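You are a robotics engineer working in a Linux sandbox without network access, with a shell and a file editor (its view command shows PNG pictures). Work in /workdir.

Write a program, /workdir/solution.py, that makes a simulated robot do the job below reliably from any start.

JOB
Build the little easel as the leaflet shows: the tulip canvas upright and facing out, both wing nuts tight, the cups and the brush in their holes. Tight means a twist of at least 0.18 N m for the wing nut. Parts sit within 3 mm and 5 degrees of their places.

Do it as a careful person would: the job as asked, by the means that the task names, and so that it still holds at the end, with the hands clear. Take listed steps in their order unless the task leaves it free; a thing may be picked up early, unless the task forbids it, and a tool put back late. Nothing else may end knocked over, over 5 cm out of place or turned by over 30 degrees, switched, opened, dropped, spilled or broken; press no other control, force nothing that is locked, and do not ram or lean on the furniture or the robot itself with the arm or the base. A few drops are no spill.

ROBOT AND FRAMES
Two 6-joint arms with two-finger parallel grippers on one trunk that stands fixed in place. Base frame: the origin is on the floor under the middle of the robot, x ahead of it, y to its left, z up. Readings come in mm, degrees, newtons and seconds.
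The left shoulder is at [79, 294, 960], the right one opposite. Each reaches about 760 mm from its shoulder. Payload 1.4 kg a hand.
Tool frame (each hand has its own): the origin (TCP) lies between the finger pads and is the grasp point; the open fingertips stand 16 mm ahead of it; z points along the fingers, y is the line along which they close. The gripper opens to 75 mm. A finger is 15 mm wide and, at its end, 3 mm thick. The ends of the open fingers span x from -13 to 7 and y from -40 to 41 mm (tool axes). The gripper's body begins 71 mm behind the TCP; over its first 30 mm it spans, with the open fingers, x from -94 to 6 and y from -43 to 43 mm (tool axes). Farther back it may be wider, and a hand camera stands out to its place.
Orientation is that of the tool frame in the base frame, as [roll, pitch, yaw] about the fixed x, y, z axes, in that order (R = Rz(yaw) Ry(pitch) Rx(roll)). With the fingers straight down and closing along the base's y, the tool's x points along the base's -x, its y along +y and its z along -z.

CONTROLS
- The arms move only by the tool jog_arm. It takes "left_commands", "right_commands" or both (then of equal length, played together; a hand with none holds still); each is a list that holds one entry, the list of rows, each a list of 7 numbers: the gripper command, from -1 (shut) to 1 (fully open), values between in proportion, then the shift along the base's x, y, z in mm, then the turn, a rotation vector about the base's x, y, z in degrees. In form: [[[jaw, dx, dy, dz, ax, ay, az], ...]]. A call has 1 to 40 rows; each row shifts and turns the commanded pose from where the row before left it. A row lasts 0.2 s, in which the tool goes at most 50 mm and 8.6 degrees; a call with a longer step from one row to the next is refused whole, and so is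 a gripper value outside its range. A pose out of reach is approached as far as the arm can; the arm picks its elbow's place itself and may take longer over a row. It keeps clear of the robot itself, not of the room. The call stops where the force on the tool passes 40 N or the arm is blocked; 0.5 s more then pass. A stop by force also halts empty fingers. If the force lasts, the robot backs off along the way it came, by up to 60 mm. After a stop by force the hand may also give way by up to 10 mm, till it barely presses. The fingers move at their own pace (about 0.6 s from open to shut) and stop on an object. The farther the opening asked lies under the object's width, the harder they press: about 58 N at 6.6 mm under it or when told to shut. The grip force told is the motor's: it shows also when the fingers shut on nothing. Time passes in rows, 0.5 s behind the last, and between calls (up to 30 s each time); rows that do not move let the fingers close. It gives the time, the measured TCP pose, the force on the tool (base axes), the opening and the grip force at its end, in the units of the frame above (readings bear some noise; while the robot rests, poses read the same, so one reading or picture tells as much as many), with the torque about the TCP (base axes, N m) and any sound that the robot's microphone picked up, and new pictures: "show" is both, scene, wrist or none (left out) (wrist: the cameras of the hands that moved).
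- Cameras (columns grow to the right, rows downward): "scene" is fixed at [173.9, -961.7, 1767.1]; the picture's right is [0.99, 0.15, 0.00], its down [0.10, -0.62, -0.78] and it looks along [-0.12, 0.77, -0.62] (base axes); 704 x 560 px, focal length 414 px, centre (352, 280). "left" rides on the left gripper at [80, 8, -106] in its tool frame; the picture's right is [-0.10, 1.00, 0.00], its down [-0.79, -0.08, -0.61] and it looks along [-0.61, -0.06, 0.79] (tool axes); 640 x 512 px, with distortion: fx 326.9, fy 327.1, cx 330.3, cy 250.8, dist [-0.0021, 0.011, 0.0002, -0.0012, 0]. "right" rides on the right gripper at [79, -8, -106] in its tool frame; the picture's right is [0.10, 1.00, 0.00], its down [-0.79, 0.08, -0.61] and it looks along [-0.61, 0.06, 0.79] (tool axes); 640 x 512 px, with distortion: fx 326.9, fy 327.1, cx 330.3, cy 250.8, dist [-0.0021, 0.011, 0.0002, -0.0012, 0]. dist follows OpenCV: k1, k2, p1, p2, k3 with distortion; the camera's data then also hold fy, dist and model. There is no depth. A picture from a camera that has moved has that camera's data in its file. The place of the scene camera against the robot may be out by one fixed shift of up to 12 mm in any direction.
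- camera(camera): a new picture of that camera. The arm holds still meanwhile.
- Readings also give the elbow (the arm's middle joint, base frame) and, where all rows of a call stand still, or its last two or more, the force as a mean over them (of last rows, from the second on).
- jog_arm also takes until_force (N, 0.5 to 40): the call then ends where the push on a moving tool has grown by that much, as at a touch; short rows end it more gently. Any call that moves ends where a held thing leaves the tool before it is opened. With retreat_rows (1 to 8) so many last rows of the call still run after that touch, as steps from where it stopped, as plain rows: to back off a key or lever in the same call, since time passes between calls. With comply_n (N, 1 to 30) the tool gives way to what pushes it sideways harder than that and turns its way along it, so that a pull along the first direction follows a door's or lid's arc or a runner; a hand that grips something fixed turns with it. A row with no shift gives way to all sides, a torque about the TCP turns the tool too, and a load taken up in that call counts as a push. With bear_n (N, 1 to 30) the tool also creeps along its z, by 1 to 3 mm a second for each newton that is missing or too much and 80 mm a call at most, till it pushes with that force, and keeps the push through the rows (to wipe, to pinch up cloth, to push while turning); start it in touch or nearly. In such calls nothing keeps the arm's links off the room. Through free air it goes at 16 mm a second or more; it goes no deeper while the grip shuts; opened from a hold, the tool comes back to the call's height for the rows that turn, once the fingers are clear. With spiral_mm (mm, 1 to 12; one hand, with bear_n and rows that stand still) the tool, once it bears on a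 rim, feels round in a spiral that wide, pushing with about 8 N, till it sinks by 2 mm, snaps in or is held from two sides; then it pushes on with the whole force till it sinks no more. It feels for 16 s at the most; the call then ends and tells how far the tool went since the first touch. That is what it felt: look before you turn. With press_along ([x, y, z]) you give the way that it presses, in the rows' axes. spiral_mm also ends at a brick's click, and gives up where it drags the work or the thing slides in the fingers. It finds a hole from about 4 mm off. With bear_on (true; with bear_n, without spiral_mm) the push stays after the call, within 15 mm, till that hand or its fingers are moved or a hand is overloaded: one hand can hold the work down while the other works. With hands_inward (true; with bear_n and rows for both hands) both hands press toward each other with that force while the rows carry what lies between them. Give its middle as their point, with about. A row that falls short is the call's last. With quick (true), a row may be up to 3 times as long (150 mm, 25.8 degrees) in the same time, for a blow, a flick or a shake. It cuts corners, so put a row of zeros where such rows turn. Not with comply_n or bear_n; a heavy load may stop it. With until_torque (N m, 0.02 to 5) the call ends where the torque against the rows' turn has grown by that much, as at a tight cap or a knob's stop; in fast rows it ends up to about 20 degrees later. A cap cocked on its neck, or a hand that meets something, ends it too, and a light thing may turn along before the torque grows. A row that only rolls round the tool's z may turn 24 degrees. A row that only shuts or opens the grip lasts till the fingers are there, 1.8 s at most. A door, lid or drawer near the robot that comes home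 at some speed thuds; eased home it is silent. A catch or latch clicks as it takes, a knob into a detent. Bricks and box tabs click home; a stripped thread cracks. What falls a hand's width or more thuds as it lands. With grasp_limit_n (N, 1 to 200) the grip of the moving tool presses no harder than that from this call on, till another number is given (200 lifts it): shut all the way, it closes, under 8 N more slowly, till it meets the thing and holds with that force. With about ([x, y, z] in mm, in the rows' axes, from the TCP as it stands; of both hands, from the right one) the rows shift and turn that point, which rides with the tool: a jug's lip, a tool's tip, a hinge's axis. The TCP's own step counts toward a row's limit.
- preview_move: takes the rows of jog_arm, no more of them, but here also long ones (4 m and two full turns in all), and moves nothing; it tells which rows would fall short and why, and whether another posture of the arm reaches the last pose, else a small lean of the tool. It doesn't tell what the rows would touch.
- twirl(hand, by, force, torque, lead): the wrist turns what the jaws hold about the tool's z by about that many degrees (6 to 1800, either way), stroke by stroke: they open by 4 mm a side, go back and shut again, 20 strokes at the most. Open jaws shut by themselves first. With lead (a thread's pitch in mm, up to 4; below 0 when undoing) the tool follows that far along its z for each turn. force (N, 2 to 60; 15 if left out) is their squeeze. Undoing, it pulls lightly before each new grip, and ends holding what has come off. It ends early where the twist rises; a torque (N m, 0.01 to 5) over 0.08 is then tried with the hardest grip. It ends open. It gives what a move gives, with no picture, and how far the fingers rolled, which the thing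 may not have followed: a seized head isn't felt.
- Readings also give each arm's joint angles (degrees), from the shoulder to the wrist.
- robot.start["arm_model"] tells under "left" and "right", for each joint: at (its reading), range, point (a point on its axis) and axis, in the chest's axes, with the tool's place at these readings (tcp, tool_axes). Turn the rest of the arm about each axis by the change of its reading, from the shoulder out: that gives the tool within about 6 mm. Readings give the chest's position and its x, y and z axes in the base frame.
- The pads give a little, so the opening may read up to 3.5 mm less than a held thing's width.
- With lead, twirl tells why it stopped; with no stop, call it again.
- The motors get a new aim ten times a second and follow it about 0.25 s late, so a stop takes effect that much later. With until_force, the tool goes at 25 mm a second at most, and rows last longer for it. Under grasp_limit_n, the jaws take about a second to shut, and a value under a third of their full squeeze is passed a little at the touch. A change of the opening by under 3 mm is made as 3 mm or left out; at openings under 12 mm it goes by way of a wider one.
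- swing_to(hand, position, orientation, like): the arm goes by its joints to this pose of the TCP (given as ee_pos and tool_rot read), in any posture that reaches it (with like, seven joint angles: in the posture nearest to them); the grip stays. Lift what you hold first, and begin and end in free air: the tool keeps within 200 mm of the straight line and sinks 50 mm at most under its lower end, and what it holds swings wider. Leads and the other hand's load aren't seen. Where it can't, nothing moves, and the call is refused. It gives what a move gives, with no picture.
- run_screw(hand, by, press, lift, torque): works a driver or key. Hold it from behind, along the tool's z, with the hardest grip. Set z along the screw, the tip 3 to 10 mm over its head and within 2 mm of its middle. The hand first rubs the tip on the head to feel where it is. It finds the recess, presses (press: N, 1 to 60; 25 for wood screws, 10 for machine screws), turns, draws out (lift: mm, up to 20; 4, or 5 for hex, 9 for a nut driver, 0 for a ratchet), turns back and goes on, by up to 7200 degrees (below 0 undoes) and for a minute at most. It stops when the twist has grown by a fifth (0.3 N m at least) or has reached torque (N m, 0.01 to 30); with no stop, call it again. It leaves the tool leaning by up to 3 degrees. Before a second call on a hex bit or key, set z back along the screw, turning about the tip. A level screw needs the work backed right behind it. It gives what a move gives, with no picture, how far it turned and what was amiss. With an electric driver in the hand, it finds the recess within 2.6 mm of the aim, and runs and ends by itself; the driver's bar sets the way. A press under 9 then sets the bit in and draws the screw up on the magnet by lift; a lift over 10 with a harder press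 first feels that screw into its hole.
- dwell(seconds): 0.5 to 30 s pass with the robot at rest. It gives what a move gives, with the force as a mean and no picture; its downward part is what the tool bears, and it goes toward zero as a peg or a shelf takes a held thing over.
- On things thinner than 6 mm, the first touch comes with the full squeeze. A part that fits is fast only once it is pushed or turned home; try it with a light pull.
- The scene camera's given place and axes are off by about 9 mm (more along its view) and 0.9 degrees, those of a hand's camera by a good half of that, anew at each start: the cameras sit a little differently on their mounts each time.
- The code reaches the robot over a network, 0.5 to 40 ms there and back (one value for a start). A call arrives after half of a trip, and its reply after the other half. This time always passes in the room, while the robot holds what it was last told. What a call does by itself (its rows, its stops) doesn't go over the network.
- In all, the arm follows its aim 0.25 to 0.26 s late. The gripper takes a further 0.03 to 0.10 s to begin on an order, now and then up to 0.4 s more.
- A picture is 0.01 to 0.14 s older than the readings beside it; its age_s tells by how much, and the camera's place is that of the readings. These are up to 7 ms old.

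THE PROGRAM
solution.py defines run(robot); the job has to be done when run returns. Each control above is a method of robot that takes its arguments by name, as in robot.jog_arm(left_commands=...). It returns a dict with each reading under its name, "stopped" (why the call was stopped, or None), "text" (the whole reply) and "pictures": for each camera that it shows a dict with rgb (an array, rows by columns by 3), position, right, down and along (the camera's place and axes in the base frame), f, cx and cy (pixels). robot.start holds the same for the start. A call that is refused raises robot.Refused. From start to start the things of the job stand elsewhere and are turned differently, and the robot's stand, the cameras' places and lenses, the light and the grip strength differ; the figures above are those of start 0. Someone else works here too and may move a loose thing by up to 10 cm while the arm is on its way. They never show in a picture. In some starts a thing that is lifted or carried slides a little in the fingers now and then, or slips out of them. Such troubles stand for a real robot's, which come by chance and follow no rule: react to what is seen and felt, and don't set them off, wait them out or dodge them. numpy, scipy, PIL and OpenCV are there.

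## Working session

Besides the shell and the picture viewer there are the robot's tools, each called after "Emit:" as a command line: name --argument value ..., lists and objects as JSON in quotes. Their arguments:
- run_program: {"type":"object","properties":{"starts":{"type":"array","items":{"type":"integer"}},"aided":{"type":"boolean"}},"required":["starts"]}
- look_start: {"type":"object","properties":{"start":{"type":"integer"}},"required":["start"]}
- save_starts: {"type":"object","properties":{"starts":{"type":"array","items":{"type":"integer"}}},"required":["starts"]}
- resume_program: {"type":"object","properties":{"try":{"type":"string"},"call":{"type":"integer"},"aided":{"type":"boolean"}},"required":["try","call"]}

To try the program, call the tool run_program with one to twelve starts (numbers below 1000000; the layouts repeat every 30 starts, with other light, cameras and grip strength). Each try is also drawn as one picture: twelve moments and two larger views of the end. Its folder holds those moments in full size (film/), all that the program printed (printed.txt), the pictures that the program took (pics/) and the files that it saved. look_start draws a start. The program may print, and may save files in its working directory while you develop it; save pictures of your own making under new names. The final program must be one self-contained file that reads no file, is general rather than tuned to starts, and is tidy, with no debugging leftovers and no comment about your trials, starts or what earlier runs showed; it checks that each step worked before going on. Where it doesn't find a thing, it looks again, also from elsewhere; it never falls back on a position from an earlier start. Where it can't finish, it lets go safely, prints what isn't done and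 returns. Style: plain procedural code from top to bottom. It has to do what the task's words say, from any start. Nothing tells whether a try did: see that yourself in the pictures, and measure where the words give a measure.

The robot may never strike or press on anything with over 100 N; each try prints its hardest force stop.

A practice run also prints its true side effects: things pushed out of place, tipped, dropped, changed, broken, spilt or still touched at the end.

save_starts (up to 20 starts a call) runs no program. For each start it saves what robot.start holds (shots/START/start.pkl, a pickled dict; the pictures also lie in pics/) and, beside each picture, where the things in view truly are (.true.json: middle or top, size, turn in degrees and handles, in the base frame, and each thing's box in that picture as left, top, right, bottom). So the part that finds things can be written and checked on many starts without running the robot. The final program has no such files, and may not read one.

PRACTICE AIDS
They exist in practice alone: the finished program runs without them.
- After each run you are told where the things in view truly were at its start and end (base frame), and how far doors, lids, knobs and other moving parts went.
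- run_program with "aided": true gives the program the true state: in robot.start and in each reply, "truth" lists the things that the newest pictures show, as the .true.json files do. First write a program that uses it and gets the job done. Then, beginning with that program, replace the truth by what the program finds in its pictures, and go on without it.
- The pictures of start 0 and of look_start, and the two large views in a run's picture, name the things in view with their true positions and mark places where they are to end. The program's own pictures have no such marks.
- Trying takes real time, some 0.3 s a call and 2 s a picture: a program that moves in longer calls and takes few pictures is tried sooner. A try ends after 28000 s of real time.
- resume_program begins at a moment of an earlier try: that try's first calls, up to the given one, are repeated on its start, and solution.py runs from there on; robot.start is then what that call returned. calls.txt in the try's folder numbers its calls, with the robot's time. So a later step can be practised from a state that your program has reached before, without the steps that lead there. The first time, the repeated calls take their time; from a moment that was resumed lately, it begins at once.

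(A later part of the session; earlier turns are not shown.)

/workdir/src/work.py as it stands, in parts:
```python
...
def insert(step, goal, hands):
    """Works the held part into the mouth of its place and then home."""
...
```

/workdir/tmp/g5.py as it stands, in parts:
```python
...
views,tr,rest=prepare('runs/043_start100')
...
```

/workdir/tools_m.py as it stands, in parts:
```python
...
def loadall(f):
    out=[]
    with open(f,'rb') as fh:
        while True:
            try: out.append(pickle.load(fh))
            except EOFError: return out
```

```bash
cd /workdir && cat src/ctl.py src/parts.py src/devlog.py; cat sim.py simall.sh tmp/s7.py
```

```text
# ---------------------------------------------------------------- moving

class Trouble(Exception):
    """A step did not work out; the text says how."""


def reading(hand):
    now = S['now']
    return frame(now[hand + '_ee_pos'], Rotation.from_euler('xyz', now[hand + '_tool_rot'], degrees=True).as_matrix())


def angles(hand):
    return joints(hand, reading(hand))[0]


def tool(hand):
    return true_pose(hand, angles(hand))


def opening(hand):
    return S['now'][hand + '_opening']


def send(hand, aims, width=None, **options):
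    """Plays the aims (commanded poses) row by row. True if the call ran to its end."""
    jaws = np.zeros(len(aims)) + (S['jaw'][hand] if width is None else np.clip(width / 37.5 - 1, -1, 1))
    S['jaw'][hand] = jaws[-1]
    for first in range(0, len(aims), 40):
        part = np.concatenate([[S['aim'][hand]], aims[first:first + 40]])
        rows = np.column_stack([jaws[first:first + 40], gap(part[:-1], part[1:])]).tolist()
        S['now'] = S['robot'].jog_arm(**{hand + '_commands': [rows]}, **options)
        stopped = S['now']['stopped'] or ''
        short = stopped or 'out of reach' in S['now']['text'] or norm(gap(part[-1], reading(hand))[:3]) > 45
        log_call(hand, part, options)
        S['aim'][hand] = part[-1]
        if short:
            anchor(hand)
        check_hold(hand, stopped)
        if short:
            return False
    return True


def anchor(hand):
    """Commands the arm to where it stands, since a call that falls short leaves its commanded pose unknown."""
    now, q = S['now'], angles(hand)
    S['aim'][hand] = reading(hand)
    S['adrift'].add(hand)
    if np.minimum(q - Q_LOW, Q_HIGH - q).min() > 2.5:
        with contextlib.suppress(S['robot'].Refused):
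            log_swing(hand)
            S['now'] = S['robot'].swing_to(hand=hand, position=now[hand + '_ee_pos'], orientation=now[hand + '_tool_rot'],
                                           like=now[hand + '_joint angles'])
            log('anchored', hand, S['now']['stopped'], gap(S['aim'][hand], reading(hand)))
            S['adrift'] -= set() if S['now']['stopped'] else {hand}


def check_hold(hand, stopped):
    """Notes a part that has slipped out of the fingers as lying somewhere below them."""
    held = S['held']
    if held and held['hand'] == hand and (opening(hand) < held['width'] - 4 or 'left the tool' in stopped):
        pose = tool(hand) @ held['pose']
        under = shift(*pose[:2, 3], TABLE) @ rz(yaw_of(pose @ inv(KINDS[held['kind']]['rest']))) @ KINDS[held['kind']]['rest']
        S['things'][held['name']] = new_thing(held['kind'], held['source'] if norm((pose - held['source'])[:2, 3]) < 15 else under)
        S['held'], S['goal'][hand] = None, tool(hand)
        S['doubts'].add(held['name'])
        raise Trouble('the ' + held['name'] + ' slipped out of the fingers')


def new_thing(kind, pose):
    if 'cup' in kind:
        kind = 'cup' if pose[2, 2] > 0.9 else 'tipped cup'
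    return {'kind': kind, 'model': KINDS[kind]['model'], 'pose': pose}


def in_rows(hand, path, pace):
    """Cuts a path of joint angles into commanded poses, at most pace mm and degrees apart."""
    aims = [S['aim'][hand]]
    for a, b in zip([joints(hand, aims[0])[0]] + list(path[:-1]), path):
        count = int(np.abs(b - a).max() / 9) + 1
        while True:
            poses = np.concatenate([aims[-1:], forward(hand, np.linspace(a, b, count + 1)[1:])])
            steps = gap(poses[:-1], poses[1:])
            excess = max(norm(steps[:, :3]).max() / pace[0], norm(steps[:, 3:]).max() / pace[1])
            if excess <= 1:
                break
            count = int(count * excess) + 1
        aims += list(poses[1:])
    return np.array(aims[1:])


def set_grip(hand, width, rows=3, **options):
    send(hand, np.array([S['aim'][hand]] * rows), width, **options)


def leverage(hand, q, point):
    """For each joint, the shift (m) of a point of the tool and its turn, per radian."""
    links = chain(hand, q)
    axes = joint_axes(hand, links)
    at = (links[6][..., :3, :3] * np.asarray(point, float)[..., None, :]).sum(-1) + links[6][..., :3, 3]
    arms = at[..., None, :] - np.stack([link[..., :3, 3] for link in links[:6]], -2)
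    return np.concatenate([np.cross(axes, arms) / 1000, axes], -1)


def stiffness(hand, T, point, way):
    """The force (N) for each mm that a point of the tool, held in line, is commanded beyond a stop."""
    J = leverage(hand, solve_arm(hand, T)[0], point)[:, :3]
    return way @ np.linalg.solve(1000 * J.T @ (np.radians(1 / STIFFNESS)[:, None] * J), way)


def beyond(hand, q, push=(0, 0, 0), point=(0, 0, 0)):
    """The command with which the soft joints reach q, bear the load, and push (N) with a point of the tool."""
    loads, held = [(point, push)], S['held']
    if held and held['hand'] == hand:
        loads.append((apply(held['pose'], KINDS[held['kind']]['middle']), UP * held['weight']))
    torque = sum((leverage(hand, q, at)[..., :3] * np.asarray(force, float)[..., None, :]).sum(-1) for at, force in loads)
    return np.clip(q + S['lag'][hand] + torque / STIFFNESS, Q_LOW + 0.5, Q_HIGH - 0.5)


def drive(hand, poses, push=(0, 0, 0), point=(0, 0, 0), pace=(30, 6), **options):
    """Takes the tool through true poses."""
    S['goal'][hand] = poses[-1]
    return send(hand, in_rows(hand, beyond(hand, solve_arm(hand, np.asarray(poses))[0], push, point), pace), **options)


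def glide(hand, T, step=12.0, **options):
    """Goes straight to T, in rows of step mm at most."""
    way = gap(S['goal'][hand], T)
    count = int(max(norm(way[:3]) / step, norm(way[3:]) / 5)) + 1
    return drive(hand, between(S['goal'][hand], T, count), **options)


def off_by(hand, T, point):
    return apply(tool(hand), point) - apply(T, point)


def settle(hand, T, point=(0, 0, 0), within=1.0, way=UP, tries=4, **options):
    """Goes to T through free air and corrects till the point is within so many mm, twice that along the way.

    A hand that stays far off has met something.
    """
    offs = []
    for attempt in range(tries):
        arrived = glide(hand, T, **options)
        off = off_by(hand, T, point)
        offs.append(off)
        if norm(off) > (3.6 if not arrived else 9 if attempt else 13.2):
            log('  settle', *offs)
            S['goal'][hand], S['lag'][hand] = tool(hand), np.zeros(6)
            anchor(hand)
            raise Trouble('the ' + hand + ' hand was held up')
        if norm(off - way * (off @ way) / 2) < within:
            break
        S['lag'][hand] += 0.5 * np.clip(solve_arm(hand, T)[0] - angles(hand), -2, 2)
    log('  settle', *offs)


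# ---------------------------------------------------------------- calibration

def look(hand):
    """A picture of the hand's camera, with the camera's pose and the hand itself masked out."""
    reply = S['robot'].camera(camera=hand)
    view = make_view(reply['pictures'][hand])
    view.update(hand=hand, q=angles(hand), opening=opening(hand))
    view['pose'] = camera_pose(hand, view['q'])
    view['blocked'] = cover(view, gripper(round(view['opening'])), inv(S['mount'][hand]), 3)
    log_view(view, reply)
    return view


def misses(sights, marks):
    out = np.zeros((len(sights), 6))
    for hand in SIDE:
        own = [i for i, sight in enumerate(sights) if sight['hand'] == hand]
        if own:
            q, C, mark = (np.array([sights[i][key] for i in own]) for key in ('q', 'C', 'mark'))
            out[own] = untwist(inv(marks[mark]) @ camera_pose(hand, q) @ C)
    return out


def note_sight(view, result, mark):
    """Keeps a measured pose of something that stands still, for the arm's calibration."""
    slop = adjoint(inv(S['mount'][view['hand']] @ result['C'])) * [0.5, 0.5, 0.5, 0.12, 0.12, 0.12]
    spread = np.linalg.inv(result['info'] + np.eye(6) * 1e-3) + slop @ slop.T
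    S['sights'].append({'hand': view['hand'], 'q': view['q'], 'C': result['C'], 'mark': mark,
                        'weight': np.linalg.inv(np.linalg.cholesky(spread))})


def oddness():
    """How unusual both arms' errors are, in spreads; a shoulder's level shift counts by what is left of it at the tool."""
    away = np.array([S['errors'][hand] - ARM_USUAL for hand in SIDE])
    for row, hand in zip(away, SIDE):
        q = joints(hand, frame((400, 300 * SIDE[hand], 850), DOWN))[0]
        row[12:14] = (true_pose(hand, q) - forward(hand, q))[:2, 3] - [1.4, 0]
    return away / ARM_SPREAD


def calibrate():
    """Adjusts both arms' errors and the places of the things seen till all sights agree."""
    sights, size = S['sights'], len(ARM_USUAL)
    weights = np.array([sight['weight'] for sight in sights])
    own = np.array([sight['mark'] for sight in sights])
    for scale in (30, 8, 4, 3):
        marks = np.array(S['marks'])
        miss, odd = misses(sights, marks), oddness()
        J = np.zeros((len(sights), 6, 2 * size + 3 * len(marks)))
        hold = np.eye(J.shape[2]) / 100
        for k in range(size):
            for hand in SIDE:
                S['errors'][hand][k] += 0.01
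            change, odder = (misses(sights, marks) - miss) / 0.01, (oddness() - odd) / 0.01
            for i, hand in enumerate(SIDE):
                S['errors'][hand][k] -= 0.01
                J[:, :, i * size + k] = change * np.array([sight['hand'] == hand for sight in sights])[:, None]
                hold[i * size:(i + 1) * size, i * size + k] = odder[i]
        for k, step in enumerate(np.eye(3) * 0.01):
            J[np.arange(len(sights)), :, 2 * size + 3 * own + k] = (misses(sights, nudged(marks, step)) - miss) / 0.01
        miss = (weights @ miss[..., None])[..., 0]
        trust = 1 / np.sqrt(1 + (norm(miss) / scale) ** 2)
        J = np.vstack([((weights @ J) * trust[:, None, None]).reshape(6 * len(sights), -1), hold])
        step = -np.linalg.solve(J.T @ J, J.T @ np.concatenate([(miss * trust[:, None]).ravel(), odd.ravel(), np.zeros(3 * len(marks))]))
        for i, hand in enumerate(SIDE):
            S['errors'][hand] += step[i * size:(i + 1) * size]
        S['marks'] = list(nudged(marks, step[2 * size:].reshape(-1, 3)))
    log('calibrate', len(sights), np.sort(norm(miss))[[len(miss) // 2, -1]], *[S['errors'][hand].round(1) for hand in SIDE])


def nudged(T, step):
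    """The pose slid over the table and turned about its own origin by step (x, y, yaw)."""
    step = np.asarray(step, float)
    return frame(T[..., :3, 3] + step * [1, 1, 0], (rz(step[..., 2]) @ T)[..., :3, :3])


def begin(robot):
    S.clear()
    S.update(robot=robot, now=robot.start, sights=[], marks=[], jaw={hand: 1.0 for hand in SIDE},
             errors={hand: ARM_USUAL.copy() for hand in SIDE}, mount={hand: mount(hand) for hand in SIDE})
    S.update(aim={hand: reading(hand) for hand in SIDE}, goal={hand: tool(hand) for hand in SIDE},
             lag={hand: np.zeros(6) for hand in SIDE}, things={}, held=None, blank={}, doubts=set(), failed=[], keep_off=[], shunned=[],
             adrift=set(), chance=np.random.default_rng(0),
             table=np.array([[100, -820], [860, 840]]), prepared=0, done=0, unchecked=None, riding=None, upset=False)


def find_camera(hand):
    views = []
    for width in (30, 50, 75):
        set_grip(hand, width, 4)
        views.append(look(hand))
        views[-1]['blocked'][:] = 0
    S['mount'][hand], support = find_mount(hand, views)
    S['blank'][hand] = {key: views[-1][key] for key in ('hand', 'fx', 'fy', 'cx', 'cy', 'dist')}
    S['blank'][hand]['blocked'] = cover(views[-1], gripper(75), inv(S['mount'][hand]), 3)
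    log('mount', hand, untwist(inv(mount(hand)) @ S['mount'][hand]), support)
LEAFLET = shape(8, outline([(-210, 0, 1), (210, 0, 1), (210, 167, 265), (-210, 167, 265)]),
                *[{'solids': [solid([(x, y, z) for x in (-210, 210) for z in (low, low + 33) for y in (0.63 * z + 1, 193)])]}
                  for low in range(0, 264, 33)])


def grips(spots, yaws, pitches, width, lying=np.eye(4), best=0, dip=0):
    """Ways to hold a part: the tool's pose in the part's frame, the width held and a cost.

    A spot is (x, y, height of the lowest fingertip corner, cost); with a pitch over 0 the hand leans to its camera's side.
    Before they shut, the fingers go down by a further dip, where they may touch what the part lies on.
    """
    found = []
    for (x, y, z, cost), yaw, pitch in itertools.product(spots, yaws, pitches):
        p = np.radians(pitch)
        z = z + 6 * np.cos(p) + max(7 * np.sin(p), -3.5 * np.sin(p))
        pose = inv(lying) @ shift(x, y, z) @ rz(yaw) @ ry(-pitch) @ frame(R=DOWN) @ inv(PAD)
        found.append({'pose': pose, 'width': width, 'dip': dip, 'cost': cost + ((pitch - best) / 45) ** 2})
    return found


def spins(turn, step, about_point=(0, 0, 0)):
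    return frame(about_point) @ turn(np.arange(0, 360, step)) @ inv(frame(about_point))


PAD = shift(-1.5, 0, 10)
PITCHES = (-32, -24, -16, -8, 0, 10, 20, 30, 38, 45, 51)
LYING = shift(z=7.8) @ ry(90)
ONLY = np.eye(4)[None]

# For each kind of part: its model, how it rests on the table, the turns that leave it the same, and the ways to hold it.
KINDS = {
    'base': dict(model=BASE, colour='wood', levels=(5, 24), weight=1.5, middle=(0, -50, -5), rest=shift(z=26), same=ONLY,
                 grips=grips([(0, -50, -10, 0)], (90, -90), PITCHES[1:], 58.5, best=15)),
    'upright': dict(model=UPRIGHT, colour='wood', levels=(3, 12), weight=0.33, middle=(0, 0, 70), rest=LYING, same=spins(rz, 180),
                    grips=grips([(z, 0, 2.5, abs(z - 70) / 80) for z in (45, 70, 95)], (0, 180), PITCHES + (42, 48), 15.6, LYING)),
    'peg': dict(model=PEG, colour='dark', levels=(4, 10), weight=0.03, middle=(0, -9, 0), rest=shift(z=7), same=spins(ry, 90),
                grips=grips([(0, -13, -4.8, 0)], (90, -90), PITCHES + (48,), 13.8)),
    'ledge': dict(model=LEDGE, colour='wood', levels=(3, 24), weight=1.3, middle=(0, -10, 12), rest=shift(), same=ONLY,
                  grips=grips([(x, -10.3, 9, abs(x) / 60) for x in (-78, -72, -35, 0, 35, 72, 78)], (0, 180), PITCHES + (48,), 50.8)),
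    'canvas': dict(model=CANVAS, colour='paper', levels=(40, 75, 88), weight=0.6, middle=(0, 0, 45), rest=shift(), same=ONLY,
                   askew=(3, 6, 8, 10), grips=grips([(x, 0, 68, abs(x) / 40) for x in (-60, -45, -30, -20, -10, 0, 10, 20, 30, 45, 60)],
                                                    (0, 180), PITCHES + (60, 70), 12)),
    'clamp': dict(model=CLAMP, colour='dark', levels=(2, 10), weight=0.62, middle=(0, -15, 6), rest=shift(), same=ONLY,
                  grips=grips([(x, -14.6, 2.5, abs(x) / 30) for x in (-25, -12, 0, 12, 25)], (0, 180), PITCHES, 56)),
    'crossbar': dict(model=CROSSBAR, colour='wood', levels=(2, 10), weight=0.25, middle=(0, 0, 6), rest=shift(), same=spins(rz, 180),
                     grips=grips([(x, 0, 2.5, abs(x) / 30) for x in (-25, -12, 0, 12, 25)], (0,), PITCHES, 22)),
    'washer': dict(model=WASHER, askew=(), colour='steel', levels=(1,), weight=0.04, force=20, middle=(0, 0, 1), rest=shift(),
                   same=spins(rz, 10), grips=grips([(0, 0, -3, 0)], (0,), (-16, -8, 0), 20, best=8, dip=1.5)
                   + grips([(1, 0, -4.5, 0)], (0,), (10, 20, 30, 38), 20, best=8, dip=1.5) + grips([(2, 0, 3, 4)], (0,), (5, 12, 20), 20, dip=5)),
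    'nut': dict(model=NUT, colour='brass', levels=(4, 9), weight=0.15, middle=(0, 0, 7), rest=shift(), same=spins(rz, 180),
                grips=grips([(0, 0, 1.5, 0)], (0,), PITCHES[:6], 13.8, best=25) + grips([(1.2, 0, 1.5, 0)], (0,), PITCHES[6:], 13.8, best=25)),
    'cup': dict(model=CUP, askew=(), colour='blue', levels=(5, 38), weight=0.15, force=12, middle=(0, 0, 20), rest=shift(), same=spins(rz, 15),
                grips=grips([(0, 0, 25, 0)], (0,), PITCHES, 33, best=15)),
    'brush': dict(model=BRUSH, askew=(), colour='red', levels=(4,), weight=0.06, middle=(0, 0, 65), rest=shift(z=4.8) @ ry(90),
                  same=spins(rz, 15), grips=grips([(0, 0, 55, 0)], (0,), PITCHES, 9.6, best=30)),
    'rack': dict(model=RACK, colour='wood', levels=(1, 7), rest=shift()),
    'stand': dict(model=joined((STAND, np.eye(4)), (CANVAS, shift(z=5))), sign=block(-50, 50, -21, -7, 0, 18), colour='wood',
                  levels=(3, 15), rest=shift()),
    'leaflet': dict(model=LEAFLET, colour='paper', levels=(0,), rest=shift()),
}
KINDS['tipped cup'] = dict(KINDS['cup'], askew=(8, 16, 25), levels=(10, 22), rest=shift(z=16.5) @ ry(90),
                           grips=grips([(26, 0, 7, 0)], (0, 180), PITCHES + (42, 48), 33, shift(z=16.5) @ ry(90)))
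import pickle, time, os
np.set_printoptions(precision=2,suppress=True,linewidth=220)
D={'n':0,'v':0,'log':None,'calls':[],'t0':time.process_time()}
def log(*a):
    if D['log'] is None: D['log']=open('log.txt','w')
    print(f"[{D['n']}]",*[round(float(x),2) if isinstance(x,(float,np.floating)) else x for x in a],file=D['log']); D['log'].flush()
def log_call(hand,part,options):
    D['n']+=1; r=S['now']
    with open('calls.pk','ab') as f: pickle.dump(dict(n=D['n'],hand=hand,aims=part[[0,-2,-1]],rows=len(part)-1,options=options,jaw=S['jaw'][hand],now={k:v for k,v in r.items() if k!='pictures'}),f)
    if r['stopped'] or 'reach' in r['text']: log('!!',hand,r['stopped'],[l for l in r['text'].split('\n') if 'reach' in l])
def log_view(view,reply):
    D['n']+=1; view['n']=D['n']
    d={k:v for k,v in view.items() if k not in ('rgb','gx','gy','blocked')}; d['mount']=S['mount'][view['hand']]; d['truth']=D['truth']=reply.get('truth')
    with open('views.pk','ab') as f: pickle.dump(d,f)
def truth(name,hand=None):
    r=S['robot'].camera(camera=hand or 'scene'); D['n']+=1
    return [t for t in r.get('truth',[]) if t['name']==name]
def log_fit(view,name,model,result,others,delta):
    log('  fit',name,'n',result['count'],'sup',result['support'],delta)
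    pts=contour(view,model,result['C'],others)[0]
    with open('fits.pk','ab') as f: pickle.dump(dict(n=view['n'],name=name,uv=project(view,apply(result['C'],pts)),C=result['C'],support=result['support']),f)
def checkpoint(**extra):
    with open('state_%d.pk'%D['n'],'wb') as f: pickle.dump(({k:v for k,v in S.items() if k not in('robot','now','views')},{k:v for k,v in S['now'].items() if k!='pictures'},extra),f)
def restore(robot,path):
    s,now,extra=pickle.load(open(path,'rb')); S.clear(); S['pressing']=None; S.update(s); S['robot']=robot; S['now']=now; D['n']=int(path.split('_')[-1][:-3]); return extra
def log_truth(name=None):
    kinds={'base':'base','upright':'upright','peg':'peg','ledge':'canvas ledge','canvas':'tulip','clamp':'clamp','crossbar':'crossbar','washer':'washer','nut':'nut','cup':'cup','brush':'brush'}
    tr=D.get('truth') or []; b=[t for t in tr if t['name']=='easel base']
    if b: D['base']=shift(*b[0]['centre'])@shift(z=13)@rz(b[0]['yaw'])
    if 'base' not in D: return
    for t in tr:
        if name is None or kinds[name.split()[0]] in t['name']:
            p=apply(inv(D['base']),t['centre'])
            if abs(p[0])<130 and abs(p[1])<85: log('  TRUTH',t['name'],p,'yaw',wrap(t['yaw']-yaw_of(D['base'])),'tilt',t['tilt'],t['foot_top_z'])
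def restore_at(robot,run,n):
    import glob
    d=glob.glob('/workdir/runs/'+run+'*')[0]; k=max(k for k in [int(f.split('_')[-1][:-3]) for f in glob.glob(d+'/state_*.pk')] if k<=n); extra=restore(robot,d+'/state_%d.pk'%k); D['n']=n
    with open(d+'/calls.pk','rb') as f:
        while f.peek(1):
            c=pickle.load(f)
            if k<c['n']<=n: S['now']=c['now']; h=c['hand']; S['aim'][h]=c['aims'][-1]; S['jaw'][h]=c['jaw']; S['goal'][h]=tool(h)
    return extra
def log_end():
    log('END',S['done'],S['now']['time'],time.process_time()-D['t0']); print('calls',D['n'],'cpu',round(time.process_time()-D['t0']))
def log_swing(hand): D['n']+=1
# offline planning test: python sim.py 0,1,2 [v]
exec(open('/workdir/fake.py').read())
def layout(k):
    now={'time':0}
    for h in SIDE:
        P=posture(h,250,480,1000,30,10); now.update({h+'_ee_pos':P[:3,3],h+'_tool_rot':Rotation.from_matrix(P[:3,:3]).as_euler('xyz',degrees=True),h+'_opening':75,h+'_gripper_force':0})
    begin(Fake(now)); S['things'],S['table']=pickle.load(open(f'layouts/{k}.pk','rb'))
    v=pickle.load(open('tmp/cal_35.pk','rb'))[2][-1]
    for h in SIDE: S['blank'][h]=dict({k:v[k] for k in ('fx','fy','cx','cy','dist')},hand=h); S['blank'][h]['blocked']=np.zeros((512,640),np.uint8); S['blank'][h]['blocked']=cover(S['blank'][h],gripper(75),inv(S['mount'][h]),3)
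def follow_base(*a): return True
def is_there(*a): return True
def see_fitted(view,name,step):
    t=S['things'][name]; t['looks']=t.get('looks',0)+1
    return frame(step['out']*(14 if t['looks']==1 else 0))@step['goal'],S['things']['base']['pose']
def study_base(*a): pass
def screw_down(name,step):
    c=both_hands(wrench_costs,step,without(name))[0]; OUT.append('wrench%.0f/%.0f'%tuple(c)); assert np.isfinite(c.min()); return True
def hunt(name): S['doubts'].discard(name)
def insert(step,goal,hands): settle(hands[0],way_in(step,goal,step['lead'])); glide(hands[0],way_in(step,goal,{'washer':3,'peg':14}.get(step['kind'],0)))
def watch(*a): return []
OUT=[]
def log(*a):
    if VERB[0] and a[0] not in('  settle','gripped','lifted'): print(round(time.time()-t0),*[round(float(x),2) if isinstance(x,(float,np.floating)) else x for x in a],flush=True)
    if a[0]=='=== MOVE': OUT.append('mv(%s %s %.0f%s)'%(a[1],a[2][0],a[3],' a%d'%a[4] if a[4] else ' DRAG%s'%a[5][:2].round() if a[5] is not None and len(a[5])==3 else ''))
    if a[0]=='=== FIT': OUT.append('%s%s%.0f'%(a[1][:3],a[2][0].upper(),a[3]))
    if a[0]=='TROUBLE':
        OUT.append('[%s]'%a[1])
        if sum(o[0]=='[' for o in OUT)>2: raise a[1]
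    if a[0]=='pinch': OUT.append('pinch%.0f/%.0f'%tuple(a[1]))
    if a[0]=='slid': OUT.append('slide')
def plot(extra=()):
    im=np.full((400,700,3),255,np.uint8)
    def px(P): return np.int32(np.c_[350-P[:,1]/2,440-P[:,0]/2])
    for n,t in list(S['things'].items())+list(extra):
        for b in t['model']['solids'][:(1 if n=='leaflet' else 99)]: cv2.polylines(im,[cv2.convexHull(px(apply(t['pose'],b['corners'])))],True,(0,0,0) if n else (0,0,255),1)
        if n=='base':
            for c,a,r in BASE['rings']: cv2.circle(im,tuple(px(apply(t['pose'],[c]))[0].tolist()),int(r/2),(255,0,0),1)
        cv2.putText(im,n,tuple(px(t['pose'][None,:3,3])[0].tolist()),0,.35,(0,120,0))
    cv2.rectangle(im,(350-218,440-82),(350+218,400),(128,128,128),-1)
    for x in range(200,801,100): cv2.putText(im,str(x),(0,440-x//2),0,.3,(0,0,0))
    for y in range(-600,601,100): cv2.putText(im,str(y),(340-y//2,10),0,.3,(0,0,0))
    return im
if __name__=='__main__':
  VERB[0]=len(sys.argv)>2
  for k in map(int,sys.argv[1].split(',')):
    layout(k); t0=time.time(); OUT.clear()
    try:
        while S['done']<len(STEPS):
            if any(t["kind"]==STEPS[S['done']]['kind'] for t in S['things'].values()): finish_step()
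            else: S['done']+=1; S['things']['base']=easel(S['things']['base']['pose']); OUT.append('-')
    except Trouble as e: pickle.dump({k:v for k,v in S.items() if k!='robot'},open(f'tmp/fail{k}.pk','wb')); OUT.append('FAILED %s'%e)
    print(k,'site' in S and (S['site'][:2,3].round(),round(float(yaw_of(S['site'])))),' '.join(OUT),'%.0fs'%(time.time()-t0),flush=True)
#!/bin/bash
export OMP_NUM_THREADS=1; cd /workdir
echo ${1:-$(seq 0 29)} | tr ', ' '\n\n' | xargs -P2 -I{} sh -c 'timeout 400 python sim.py {} > tmp/sim_{}.txt 2>&1'
for k in $(echo ${1:-$(seq 0 29)} | tr ',' ' '); do tail -2 tmp/sim_$k.txt | sed 's/array//; s/\[the [a-z0-9 ]* is out of reach\]/!/g'; done
import sys
exec(open('/workdir/sim.py').read().split("if __name__")[0])
resume(sys.argv[1]); S['done']=0
def why(site):
    if room_to_stay(site[None],fixtures())[0]<=9: return 'x'
    for step in STEPS[2:4]+STEPS[:2]+STEPS[4:]:
        things, kind = scene_at(site, step), step['kind']
        if kind=='peg' and np.isinf(both_hands(pinch_costs,step,things,3)[0].min()): return ('p' if np.isfinite(both_hands(pinch_costs,step,things,2)[0].min()) else 'P')+'+-'[step['goal'][0,3].item()<0]
        if np.isinf(both_hands(place_costs, step, things)[0].min()): return kind[:2]+'+-'[step['goal'][0,3].item()<0]
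    return 'OK'
ys=range(*map(int,sys.argv[2].split(',')))
for yaw in map(int,sys.argv[3].split(',')):
    print(yaw,' '.join('%4d'%y for y in ys))
    for x in range(375,401,5): print(x,' '.join('%4s'%why(shift(x,y,766)@rz(yaw)) for y in ys),flush=True)
```

```bash
cd /workdir && export OMP_NUM_THREADS=1; python tmp/fin.py 046 2>&1 | cut -c1-220; for s in 158 161 167 170 173 176 178 179 160; do echo "== $s"; grep -E "aside|placed canvas (left|right)|TRUTH.*tulip" runs/046_start$s/log.txt | cut -c1-140 | head -8; done
```

```text
046_start155 0 
046_start158 15 canva0[1.9 0.7 0. ] y0 t1
046_start160 11 canva0[20.5  1.4  0. ] y0 t0
046_start161 15 
046_start167 15 
046_start170 15 canva0[3. 0. 0.] y0 t1
046_start173 15 
046_start176 15 paint0[-1.  -1.7  0. ] y90 t0
046_start178 14 
046_start179 15 
== 158
[480] aside 0.49 1.73
[485] placed canvas left 0.71 121 0.75 [-1.82  0.55  0.55] 1.8
[485]   TRUTH tulip canvas [ 0.87 16.47 88.  ] yaw 0.0 tilt 1 [808.0, 899.0]
== 161
[438] aside -2.02 1.53
[442] aside 2.57 1.86
[447] aside 0.07 2.94
[452] placed canvas right 0.71 148 0.91 [0.35 0.55 1.44] 1.53
[452]   TRUTH tulip canvas [ 0.74 15.02 87.  ] yaw 0.0 tilt 1 [808.0, 898.0]
== 167
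[572] aside -0.61 0.82
[577] placed canvas left 0.68 101 0.93 [ 0.22 -0.02  0.53] 0.57
[577]   TRUTH tulip canvas [-1.79 15.55 88.  ] yaw -1.0 tilt 0 [809.0, 899.0]
== 170
[468] aside -0.02 0.76
[473] placed canvas right 0.73 135 0.73 [ 1.45  1.12 -0.34] 1.86
[473]   TRUTH tulip canvas [ 2. 16. 87.] yaw 0.0 tilt 1 [808.0, 898.0]
== 173
[316] aside -3.43 1.62
[320] aside 1.3 2.44
[325] aside 2.18 1.02
[330] aside 0.91 1.85
[335] placed canvas right 0.67 134 0.83 [-0.02 -0.16  0.53] 0.47
[335]   TRUTH tulip canvas [ 0.28 16.   87.  ] yaw 1.0 tilt 1 [808.0, 898.0]
== 176
[396] aside 0.8 2.56
[401] placed canvas left 0.61 146 0.73 [ 0.66 -0.41  0.07] 0.78
[401]   TRUTH tulip canvas [ 1.45 16.43 87.  ] yaw 0.0 tilt 0 [808.0, 899.0]
== 178
[373] aside 1.75 1.74
[378] aside -1.73 2.49
[383] aside -0.48 2.43
[388] placed canvas right 0.67 98 0.8 [-0.79  0.56  1.07] 1.44
[388]   TRUTH tulip canvas [-1.28 15.98 87.  ] yaw 0.0 tilt 1 [808.0, 898.0]
== 179
[385] aside -0.91 2.38
[390] placed canvas right 0.7 126 0.89 [-0.11  0.08  0.9 ] 0.89
[390]   TRUTH tulip canvas [-0.59 16.48 88.  ] yaw 0.0 tilt 0 [808.0, 899.0]
== 160
[414] aside -1.07 1.78
[418] aside 1.47 1.25
[423] aside 0.65 1.61
[428] placed canvas right 0.73 144 0.8 [-0.27  0.23  0.32] 0.43
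[428]   TRUTH tulip canvas [ 0. 15. 87.] yaw 0.0 tilt 1 [808.0, 898.0]
```

```bash
cd /workdir && cat src/vis.py | sed -n 60,265p; cat src/models.py; cat tmp/track.py
```

```text
    for centre, axis, radius in model['rings']:
        p, t = circle(centre, axis, radius, int(np.clip(6.3 * radius / step, 16, 48)))
        points.append(p)
        tangents.append(t)
    model['ids'] = np.concatenate([np.full(len(p), i) for i, p in enumerate(points)])
    model.update(points=np.vstack(points), tangents=np.vstack(tangents), step=step)
    return model


def joined(*members):
    """One model made of (model, pose) pairs."""
    return {'points': np.vstack([apply(T, model['points']) for model, T in members]),
            'tangents': np.vstack([model['tangents'] @ T[:3, :3].T for model, T in members]),
            'ids': np.concatenate([model['ids'] + 100 * k for k, (model, T) in enumerate(members)]), 'step': 2,
            'solids': [solid(apply(T, body['corners'])) for model, T in members for body in model['solids']],
            'rods': [(apply(T, a), apply(T, b), radius) for model, T in members for a, b, radius in model['rods']]}


def hidden(points, eye, solids, margin):
    """Which points a solid (grown by margin) hides from the eye; all in the solids' frame."""
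    out = np.zeros(len(points), bool)
    for body in solids:
        n, d = body['planes'][:, :3], body['planes'][:, 3] - margin
        rate = n @ (points - eye).T + 1e-9
        t = -(n @ eye + d)[:, None] / rate
        out |= np.maximum(np.where(rate < 0, t, 0).max(0), 0) < np.minimum(np.where(rate > 0, t, 1).min(0), 1)
    return out


def project(view, P):
    x, y = P[..., 0] / np.maximum(P[..., 2], 1), P[..., 1] / np.maximum(P[..., 2], 1)
    k1, k2, p1, p2, k3 = view['dist']
    r2 = np.minimum(x * x + y * y, 3)
    g = 1 + r2 * (k1 + r2 * (k2 + r2 * k3))
    return np.stack([view['cx'] + view['fx'] * (x * g + 2 * p1 * x * y + p2 * (r2 + 2 * x * x)),
                     view['cy'] + view['fy'] * (y * g + 2 * p2 * x * y + p1 * (r2 + 2 * y * y))], -1)


def sample(image, uv):
    flat = uv.reshape(-1, 2).astype(np.float32)
    size = len(flat)
    flat = np.vstack([flat, np.zeros((-size % 1000, 2), np.float32)]).reshape(-1, 1000, 2)
    out = cv2.remap(image, flat, None, cv2.INTER_LINEAR, borderMode=cv2.BORDER_REPLICATE)
    return out.reshape(-1, *image.shape[2:])[:size].reshape(*uv.shape[:-1], *image.shape[2:])


def make_view(picture):
    rgb = np.asarray(picture['rgb'])
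    light = (cv2.GaussianBlur(np.float32(rgb), (0, 0), 0.7) / 255) ** GAMMA
    level = cv2.GaussianBlur(light.mean(2), (0, 0), 2.5)[..., None] + 0.16 ** GAMMA
    gx = cv2.Scharr(light, -1, 1, 0) / 32 / level / GAMMA
    gy = cv2.Scharr(light, -1, 0, 1) / 32 / level / GAMMA
    return {'rgb': rgb, 'gx': gx, 'gy': gy, 'fx': picture['f'], 'fy': picture.get('fy', picture['f']),
            'cx': picture['cx'], 'cy': picture['cy'], 'dist': picture.get('dist', np.zeros(5)),
            'blocked': np.zeros(rgb.shape[:2], np.uint8)}


def tinted(view):
    """The view with the edges of colour added, which still show where shade leaves little contrast."""
    level = np.log(cv2.GaussianBlur(np.float32(view['rgb']), (0, 0), 0.7) + 15)
    tint = level[..., ::2] - level[..., 1:2]
    return dict(view, **{key: np.dstack([view[key], cv2.Scharr(tint, -1, *way) / 32]) for key, way in (('gx', (1, 0)), ('gy', (0, 1)))})


def contour(view, model, C, others=()):
    """The model's visible edge points and tangents (model frame) for its pose C in the camera's frame."""
    eye = inv(C)[:3, 3]
    points, tangents, ids = [model['points']], [model['tangents']], [model['ids']]
    for k, (a, b, radius) in enumerate(model['rods']):
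        axis, length = unit(b - a), np.linalg.norm(b - a)
        away = (eye - a) - axis * ((eye - a) @ axis)
        c = min(radius / (np.linalg.norm(away) + 1e-9), 1)
        t = np.linspace(1, length - 1, int(np.clip(length / model['step'], 5, 30)))[:, None]
        for sign in (-1, 1):
            points.append(a + t * axis + radius * (c * unit(away) + sign * np.sqrt(1 - c * c) * np.cross(axis, unit(away))))
            tangents.append(axis + 0 * t)
            ids.append(np.full(len(t), 1000 + 2 * k + (sign > 0)))
    points, tangents, ids = np.vstack(points), np.vstack(tangents), np.concatenate(ids)
    P = apply(C, points)
    uv = project(view, P)
    height, width = view['blocked'].shape
    keep = (P[:, 2] > 20) & (uv > 4).all(1) & (uv < [width - 5, height - 5]).all(1)
    keep &= np.linalg.norm(np.cross(tangents, unit(points - eye)), axis=1) > 0.2
    keep[keep] = ~hidden(points[keep], eye, model['solids'], -0.15)
    for other, D in others:
        back = inv(D)
        keep[keep] = ~hidden(apply(back, P[keep]), back[:3, 3], other['solids'], other.get('margin', -0.15))
    keep[keep] = view['blocked'][uv[keep, 1].astype(int), uv[keep, 0].astype(int)] == 0
    return points[keep], tangents[keep], ids[keep]


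def image_edges(view, C, points, tangents):
    uv = project(view, apply(C, points))
    along = unit(project(view, apply(C, points + 0.2 * tangents)) - uv)
    return uv, np.stack([-along[:, 1], along[:, 0]], 1)


def strength(view, uv, normal):
    gx, gy = sample(view['gx'], uv), sample(view['gy'], uv)
    nx, ny = np.float32(normal[..., :1]), np.float32(normal[..., 1:])
    return [np.sqrt(np.einsum('...k,...k', part, part) / 3) for part in (gx * nx + gy * ny, gy * nx - gx * ny)]


def find_edges(view, uv, normal, reach):
    """For each point the offsets (px) and weights of the picture's edges along its normal."""
    s = np.arange(-reach - 1, reach + 1.01, 1.0)
    across, along = strength(view, uv[:, None] + s[:, None] * normal[:, None], normal[:, None])
    a, b, c = across[:, :-2], across[:, 1:-1], across[:, 2:]
    peak = (b > a) & (b >= c) & (b > 1.5 * along[:, 1:-1])
    offsets = s[1:-1] + np.clip(0.5 * (a - c) / np.minimum(a - 2 * b + c, -1e-9), -0.5, 0.5)
    return offsets, peak * np.clip((b - 0.012) / 0.07, 0, 1)


def slope(view, C, points, normal):
    """How the points' offsets along their normals change with a shift (mm) and turn (deg) in the model's frame."""
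    P = apply(C, points)
    gx, gy = view['fx'] * normal[:, 0] / P[:, 2], view['fy'] * normal[:, 1] / P[:, 2]
    g = np.stack([gx, gy, -(gx * P[:, 0] + gy * P[:, 1]) / P[:, 2]], 1) @ C[:3, :3]
    return np.hstack([g, np.radians(np.cross(points, g))])


def best_shift(view, model, C, reach, others=()):
    """Moves the model across the picture by up to reach px to where its edges find most support."""
    points, tangents, _ = contour(view, model, C, others)
    if len(points) < 8:
        return C
    pick = slice(None, None, max(1, len(points) // 150))
    uv, normal = image_edges(view, C, points[pick], tangents[pick])
    s = np.arange(-reach, reach + 0.1, 1.5)
    shifts = np.stack(np.meshgrid(s, s), -1).reshape(-1, 2)
    across, along = strength(view, uv + shifts[:, None], normal)
    score = np.clip(across - along, 0, 0.1).mean(1) * (1 - 0.15 * (shifts ** 2).sum(1) / reach ** 2)
    du, dv = shifts[score.argmax()]
    middle = apply(C, points.mean(0))
    goal = middle + np.array([du / view['fx'], dv / view['fy'], 0]) * middle[2]
    axis = np.cross(unit(middle), unit(goal))
    return frame(R=rot(np.degrees(axis))) @ C


def fit(view, model, C, spread, others=(), widths=(4, 2.5, 1.5, 1, 0.8), prior=None):
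    """Fits the model's pose in the camera's frame to the picture's edges; spread is the prior's (mm, deg)."""
    prior = C if prior is None else prior
    hold = np.diag(1 / np.square(spread)) if np.ndim(spread) == 1 else spread
    result = {'C': C, 'support': 0.0, 'count': 0, 'info': np.zeros((6, 6))}
    for width in widths:
        points, tangents, ids = contour(view, model, C, others)
        if len(points) < 8:
            return result
        uv, normal = image_edges(view, C, points, tangents)
        offsets, weights = find_edges(view, uv, normal, int(2.5 * width + 1))
        J = slope(view, C, points, normal)
        away = untwist(inv(prior) @ C)
        x = np.zeros(6)
        for _ in range(4):
            w = weights * np.exp(-0.5 * ((offsets - (J @ x)[:, None]) / width) ** 2)
            total = w.sum(1)
            goal = (w * offsets).sum(1) / (total + 1e-9)
            trust = total / (total + 0.3)
            info = (J * trust[:, None]).T @ J / 2.0
            x = np.linalg.solve(info + hold, J.T @ (trust * goal) / 2.0 - hold @ away)
        C = C @ twist(x)
    near = (np.minimum(2 * weights, 1) * (np.abs(offsets - (J @ x)[:, None]) < 1.3)).max(1)
    return {'C': C, 'support': near.mean(), 'count': len(points), 'info': info,
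            'ids': ids, 'miss': goal - J @ x, 'trust': trust, 'J': J, 'points': points}


def cover(view, model, C, grow=0, mask=None):
    """The picture's pixels that the model's bodies cover."""
    mask = np.zeros(view['blocked'].shape, np.uint8) if mask is None else mask
    own = np.zeros_like(mask)
    for body in model['solids']:
        P = apply(C, body['corners'])
        if P[:, 2].min() > 5:
            uv = np.clip(project(view, P), -2000, 2500)
            cv2.fillConvexPoly(own, cv2.convexHull(np.round(uv * 4).astype(np.int32)), 1, shift=2)
    if grow:
        kernel = cv2.getStructuringElement(cv2.MORPH_ELLIPSE, (2 * abs(grow) + 1,) * 2)
        own = cv2.dilate(own, kernel) if grow > 0 else cv2.erode(own, kernel)
    return mask | own


def fit_views(items, C, spread, widths=(3, 2, 1.5, 1, 0.8)):
    """Fits one pose to several (view, model) pairs."""
    prior, hold = C, np.diag(1 / np.square(spread))
    for width in widths:
        results = [fit(view, model, C, spread, widths=(width,)) for view, model in items]
        info = sum(r['info'] for r in results)
        pull = sum((r['info'] + hold) @ untwist(inv(C) @ r['C']) for r in results)
        C = C @ twist(np.linalg.solve(info + hold, pull - hold @ untwist(inv(prior) @ C)))
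    return C, np.mean([r['support'] for r in results])


def find_mount(hand, views):
    """Where the hand's camera truly sits, from the fingers' outline at several openings."""
    C = inv(mount(hand))
    across, deep = np.arange(-11, 11.1, 1.0), np.arange(-21, 21.1, 1.5)
    shifts = np.stack(np.meshgrid(across, across, deep), -1).reshape(-1, 3)
    items = [(view, finger_edges(hand, view['opening'])) for view in views]
    score = 0
    for view, model in items:
        points, tangents = model['points'][::4], model['tangents'][::4]
        normal = image_edges(view, C, points, tangents)[1]
        a, b = strength(view, project(view, apply(C, points) + shifts[:, None]), normal)
        score = score + np.clip(a - b, 0, 0.15).mean(1)
    C, support = fit_views(items, frame(shifts[score.argmax()]) @ C, [3, 3, 3, 0.5, 0.5, 0.5])
    return inv(C), support


def mount(hand):
    """The hand camera's nominal pose in the tool frame."""
    s = SIDE[hand]
    along, right = unit([-0.6096, -0.0598 * s, 0.7905]), unit([-0.0977 * s, 0.9952, 0])
    right = unit(right - along * (right @ along))
    return frame([80, 8 * s, -106], np.array([right, np.cross(along, right), along]).T)


def finger_edges(hand, opening):
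    """The fingers' outline as the hand's own camera sees it."""
    both = [[(5.4, 3.14, 14), (5.4, 7.55, -11), (5.6, 22.75, -48)], [(5.5, 0.3, 15.3), (6, 2.7, 15.3)],
            [(1.5, 0, 15.3), (-5, 0, 16.15), (-13.7, 0, 7), (-19.9, 0.1, 0), (-30.1, 0.85, -11), (-39.9, 1.5, -22)]]
    one = [[(-39.9, 1.5, -22), (-51.4, 2.2, -35)], [(3.5, 24.93, -61.6), (-14.5, 24.8, -61.7)]]
    other = [[(3.55, 24.8, -54), (3.3, 24.95, -70)], [(5, -29, -62.85), (5, -8, -62.85)]]
    return shape(2.5, *[outline((np.array(line) + [0, opening / 2, 0]) * [1, s * SIDE[hand], 1], False)
                        for s, lines in ((-1, both + one), (1, both + other)) for line in lines])


@functools.lru_cache(200)
def gripper(opening):
    """The hand as convex bodies in the tool frame."""
    levels = [(16, -5, 3), (-11, -30, 7.6), (-35, -51.5, 17.5), (-48, -66, 23), (-62, -94, 25), (-76, -94, 25)]
    solids = []
    for s in (-1, 1):
        for pair in zip(levels, levels[1:]):
            solids.append(solid([(x, s * (opening / 2 + y), z) for z, back, thick in pair for x in (back, 5.6) for y in (0, thick)]))
    solids += block(-94, 6, -44, 44, -100, -62.5)['solids'] + block(-90, -12, -32, 32, -200, -100)['solids']
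    return {'solids': solids}


@functools.lru_cache(200)
def bulky(opening, hand):
    """The hand with its camera and wrist, as it hides things from the other camera."""
    y = 8 * SIDE[hand]
    extra = block(68, 108, y - 18, y + 18, -138, -92)['solids'] + block(-12, 70, y - 14, y + 14, -136, -108)['solids']
    return {'solids': gripper(opening)['solids'] + extra + block(-130, 0, -45, 45, -290, -135)['solids'], 'margin': 1.2}


POSTS = (-55.0, 55.0)
BASE = shape(4, block(-125, 125, -80, 80, -23, 0), *[window(x - 6.25, x + 6.25, 28.75, 41.25, 0) for x in POSTS],
             ring((-45, -50, 0), 17.5), ring((45, -50, 0), 17.5), ring((103, -48, 0), 5.55))
UPRIGHT = shape(2, block(-5.7, 5.7, -5.8, 5.8, -18, 0), block(-7.7, 7.7, -23.7, 23.7, 0.2, 7.6), block(-7.8, 7.8, -7.8, 7.8, 0.2, 159.9),
                rod((0, 0, 160), (0, 0, 183), 2.7, ()), ring((0, -7.85, 22), 3.7, (0, 1, 0)), ring((0, 7.85, 22), 3.7, (0, 1, 0)))
PEG = shape(1.2, block(-6.8, 6.8, -21.9, 0, -6.8, 6.8), rod((0, 0, 0), (0, 20, 0), 2.8, (1,)))
LEDGE = shape(3, block(-94.9, 94.9, -12, 15.1, 0.3, 25.8), block(-94.9, 94.9, -35.6, -25.4, 0.3, 25.8),
              {'solids': block(-94.9, 94.9, -35, 15, 0.3, 13)['solids']}, window(-94.9, 94.9, -25.4, -12, 13),
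              *[window(x - 8.55, x + 8.55, -8.55, 8.55, 25.8) for x in POSTS])
CLAMP = shape(3, block(-71.9, 71.9, -42.6, 13.5, 0.3, 11.8), *[window(x - 8.7, x + 8.7, -8.7, 8.7, 11.8) for x in POSTS])
CROSSBAR = shape(3, block(-71.9, 71.9, -10.9, 10.9, 0.5, 11.8), *[ring((x, 0, 11.8), 3.64) for x in POSTS])
WING = np.array([(7, 2), (13, 5), (15, 13), (14, 15.7), (11, 16.5), (8, 14), (7, 10)])
NUT = shape(1, rod((0, 0, 0), (0, 0, 9.5), 6.9), ring((0, 0, 9.5), 3.14),
            *[prism([(s * x, -1.75, z) for x, z in WING], (0, 3.5, 0)) for s in (-1, 1)])
WASHER = shape(1, rod((0, 0, 0), (0, 0, 2), 10), ring((0, 0, 2), 3.4))
CUP = shape(2, rod((0, 0, 0), (0, 0, 42), 16.5), ring((0, 0, 42), 14.5))
BRUSH = shape(2, rod((0, 0, 0), (0, 0, 82), 4.8), {'solids': rod((0, 0, 82), (0, 0, 130), 4.5)['solids']})
CANVAS = shape(3, block(-75, 75, -6, 6, 0, 90))
STAND = shape(3, block(-50, 50, -21, -7, 0, 18), block(-50, 50, 7, 21, 0, 18), {'solids': block(-72, 72, -12, 12, 0, 5)['solids']})
RACK = shape(2, block(-22, 22, -20, 20, 0, 30), block(-22, 22, -120, -20, 0, 8), block(-18, 18, -60.3, -49.7, 8, 16),
             block(-18, 18, -105.3, -94.7, 8, 16), {'solids': block(-12, 12, -142, 42, 0, 6)['solids']})
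# python tmp/track.py DIR regex [from] [to] [thr]: true pose in the base frame, when it changes
import sys; sys.path.insert(0,'/workdir')
from dev import *
import re
d='runs/'+sys.argv[1]; a=int(sys.argv[3]) if len(sys.argv)>3 else 0; b=int(sys.argv[4]) if len(sys.argv)>4 else 1e9; thr=float(sys.argv[5]) if len(sys.argv)>5 else 1.5
last={}; W=None; n=0
for v in loadall(d+'/views.pk'):
    tr=v.get('truth') or []
    for t in tr:
        if t['name']=='easel base': W=shift(*t['centre'])@shift(z=13)@rz(t['yaw'])
    if not a<=v['n']<=b or W is None: continue
    for t in tr:
        if re.search(sys.argv[2],t['name']):
            p=np.array([*t['centre'],t['yaw']]) if t['name']=='easel base' else np.array([*apply(inv(W),t['centre']),t['tilt']])
            L=last.setdefault(t['name'],[])
            if not any(np.abs(p-o).max()<thr for o in L[-(1 if t['name'] in('easel base','tulip canvas','canvas ledge','canvas clamp','red paintbrush','easel crossbar') else 3):]):
                L.append(p); n+=1
                if n<60: print(v['n'],t['name'],p.round(1))
```

```bash
cd /workdir && export OMP_NUM_THREADS=1; for s in 170 158 176 167; do echo "== $s"; grep -E "=== FIT (canvas|clamp|crossbar|washer|nut|cup|brush)" runs/046_start$s/log.txt | cut -c1-26 | tr '\n' ' '; echo; python tmp/track.py 046_start$s "tulip" 380 2000 0.6 | awk '{printf "%s:%s%s%s  ", $1,$4,$5,$6}' | cut -c1-900; echo; done; python - <<'E'
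import sys; sys.path.insert(0,'/workdir')
from dev import *
v=loadall('runs/046_start170/views.pk')[-1]
print([t for t in v['truth'] if 'tulip' in t['name'] or 'base' in t['name']])
E
```

```text
== 170
[439] === FIT canvas left  [473] === FIT clamp left 3 [513] === FIT crossbar rig [542] === FIT washer 2 rig [577] === FIT washer 1 rig [620] === FIT nut 2 right  [803] === FIT nut 1 right  [986] === FIT cup 1 left 2 [1017] === FIT cup 2 right [1047] === FIT brush right 
423:[-345.-58.19.  455:[4.-3.  459:[6.18.  460:[6.18.  467:[0.16.  473:[2.16.  500:[1.16.  513:[3.15.  565:[2.15.  609:[3.15.  614:[2.15.  620:[3.15.  681:[2.15.  711:[3.15.  716:[2.15.  771:[2.15.  776:[2.15.  803:[2.16.  825:[2.16.  879:[3.16.  884:[2.16.  889:[3.16.  900:[3.15.  905:[2.16.  915:[3.16.  920:[3.15.  966:[3.16.  

== 158
[452] === FIT canvas right [485] === FIT clamp left 4 [529] === FIT crossbar rig [558] === FIT washer 2 rig [599] === FIT washer 1 rig [630] === FIT nut 1 right  [834] === FIT nut 2 right  [1027] === FIT cup 1 left  [1056] === FIT cup 2 right [1086] === FIT cup 2 right [1118] === FIT brush right 
396:[-359.488.24.  452:[-212.-104.419.  467:[2.1-5.7  471:[2.15.7  479:[0.916.5  485:[0.916.5  517:[1.115.5  558:[2.15.7  593:[1.115.5  599:[2.15.7  624:[1.115.5  630:[2.15.7  652:[1.115.5  812:[0.916.5  834:[0.916.5  856:[1.115.5  861:[0.916.5  885:[2.15.7  949:[1.916.7  954:[2.15.7  1008:[1.916.7  

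== 176
[369] === FIT canvas right [401] === FIT clamp left 5 [436] === FIT clamp right  [473] === FIT crossbar rig [516] === FIT washer 2 rig [548] === FIT washer 1 rig [578] === FIT nut 2 right  [782] === FIT nut 1 right  [961] === FIT cup 1 left 2 [990] === FIT cup 2 right  [1016] === FIT brush right 
383:[4.1-6.4  387:[4.615.9  395:[1.416.4  401:[1.416.4  473:[1.615.4  496:[1.615.4  542:[1.416.4  548:[1.615.4  572:[1.416.4  578:[1.615.4  604:[0.615.3  609:[1.615.4  617:[1.615.4  627:[1.615.4  632:[1.615.4  655:[1.615.4  666:[1.615.4  671:[1.615.4  676:[1.615.4  742:[0.615.3  747:[1.615.4  782:[1.615.4  803:[1.416.4  811:[1.416.4  816:[1.615.4  842:[2.615.6  847:[1.615.4  852:[2.615.6  864:[1.615.4  

== 167
[529] === FIT canvas left  [544] === FIT canvas right [577] === FIT clamp left 3 [609] === FIT crossbar rig [646] === FIT washer 2 rig [677] === FIT washer 1 rig [705] === FIT nut 2 right  [894] === FIT nut 1 right  [902] === FIT nut 1 right  [1154] === FIT cup 2 right [1182] === FIT cup 1 right [1211] === FIT brush right 
390:[-134.120.124.  405:[-134.4119.124.  429:[-134.120.124.  559:[8.-7.2  563:[1.716.4  571:[-0.815.288.  577:[-1.815.588.  609:[-0.815.287.  671:[-0.815.287.  729:[-0.815.287.  894:[-0.516.187.  924:[-0.815.287.  932:[-0.516.187.  993:[0.415.8  1019:[0.114.9  1054:[0.415.8  1077:[0.114.9  1125:[0.415.8  

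[{'name': 'easel base', 'centre': [416.0, -79.0, 753.0], 'size': [250.0, 160.0, 26.0], 'yaw': -90.0, 'tilt': 0, 'foot_top_z': [740.0, 766.0]}, {'name': 'tulip canvas', 'centre': [432.0, -82.0, 853.0], 'size': [150.0, 12.0, 90.0], 'yaw': -90.0, 'tilt': 1, 'foot_top_z': [808.0, 898.0]}]
```

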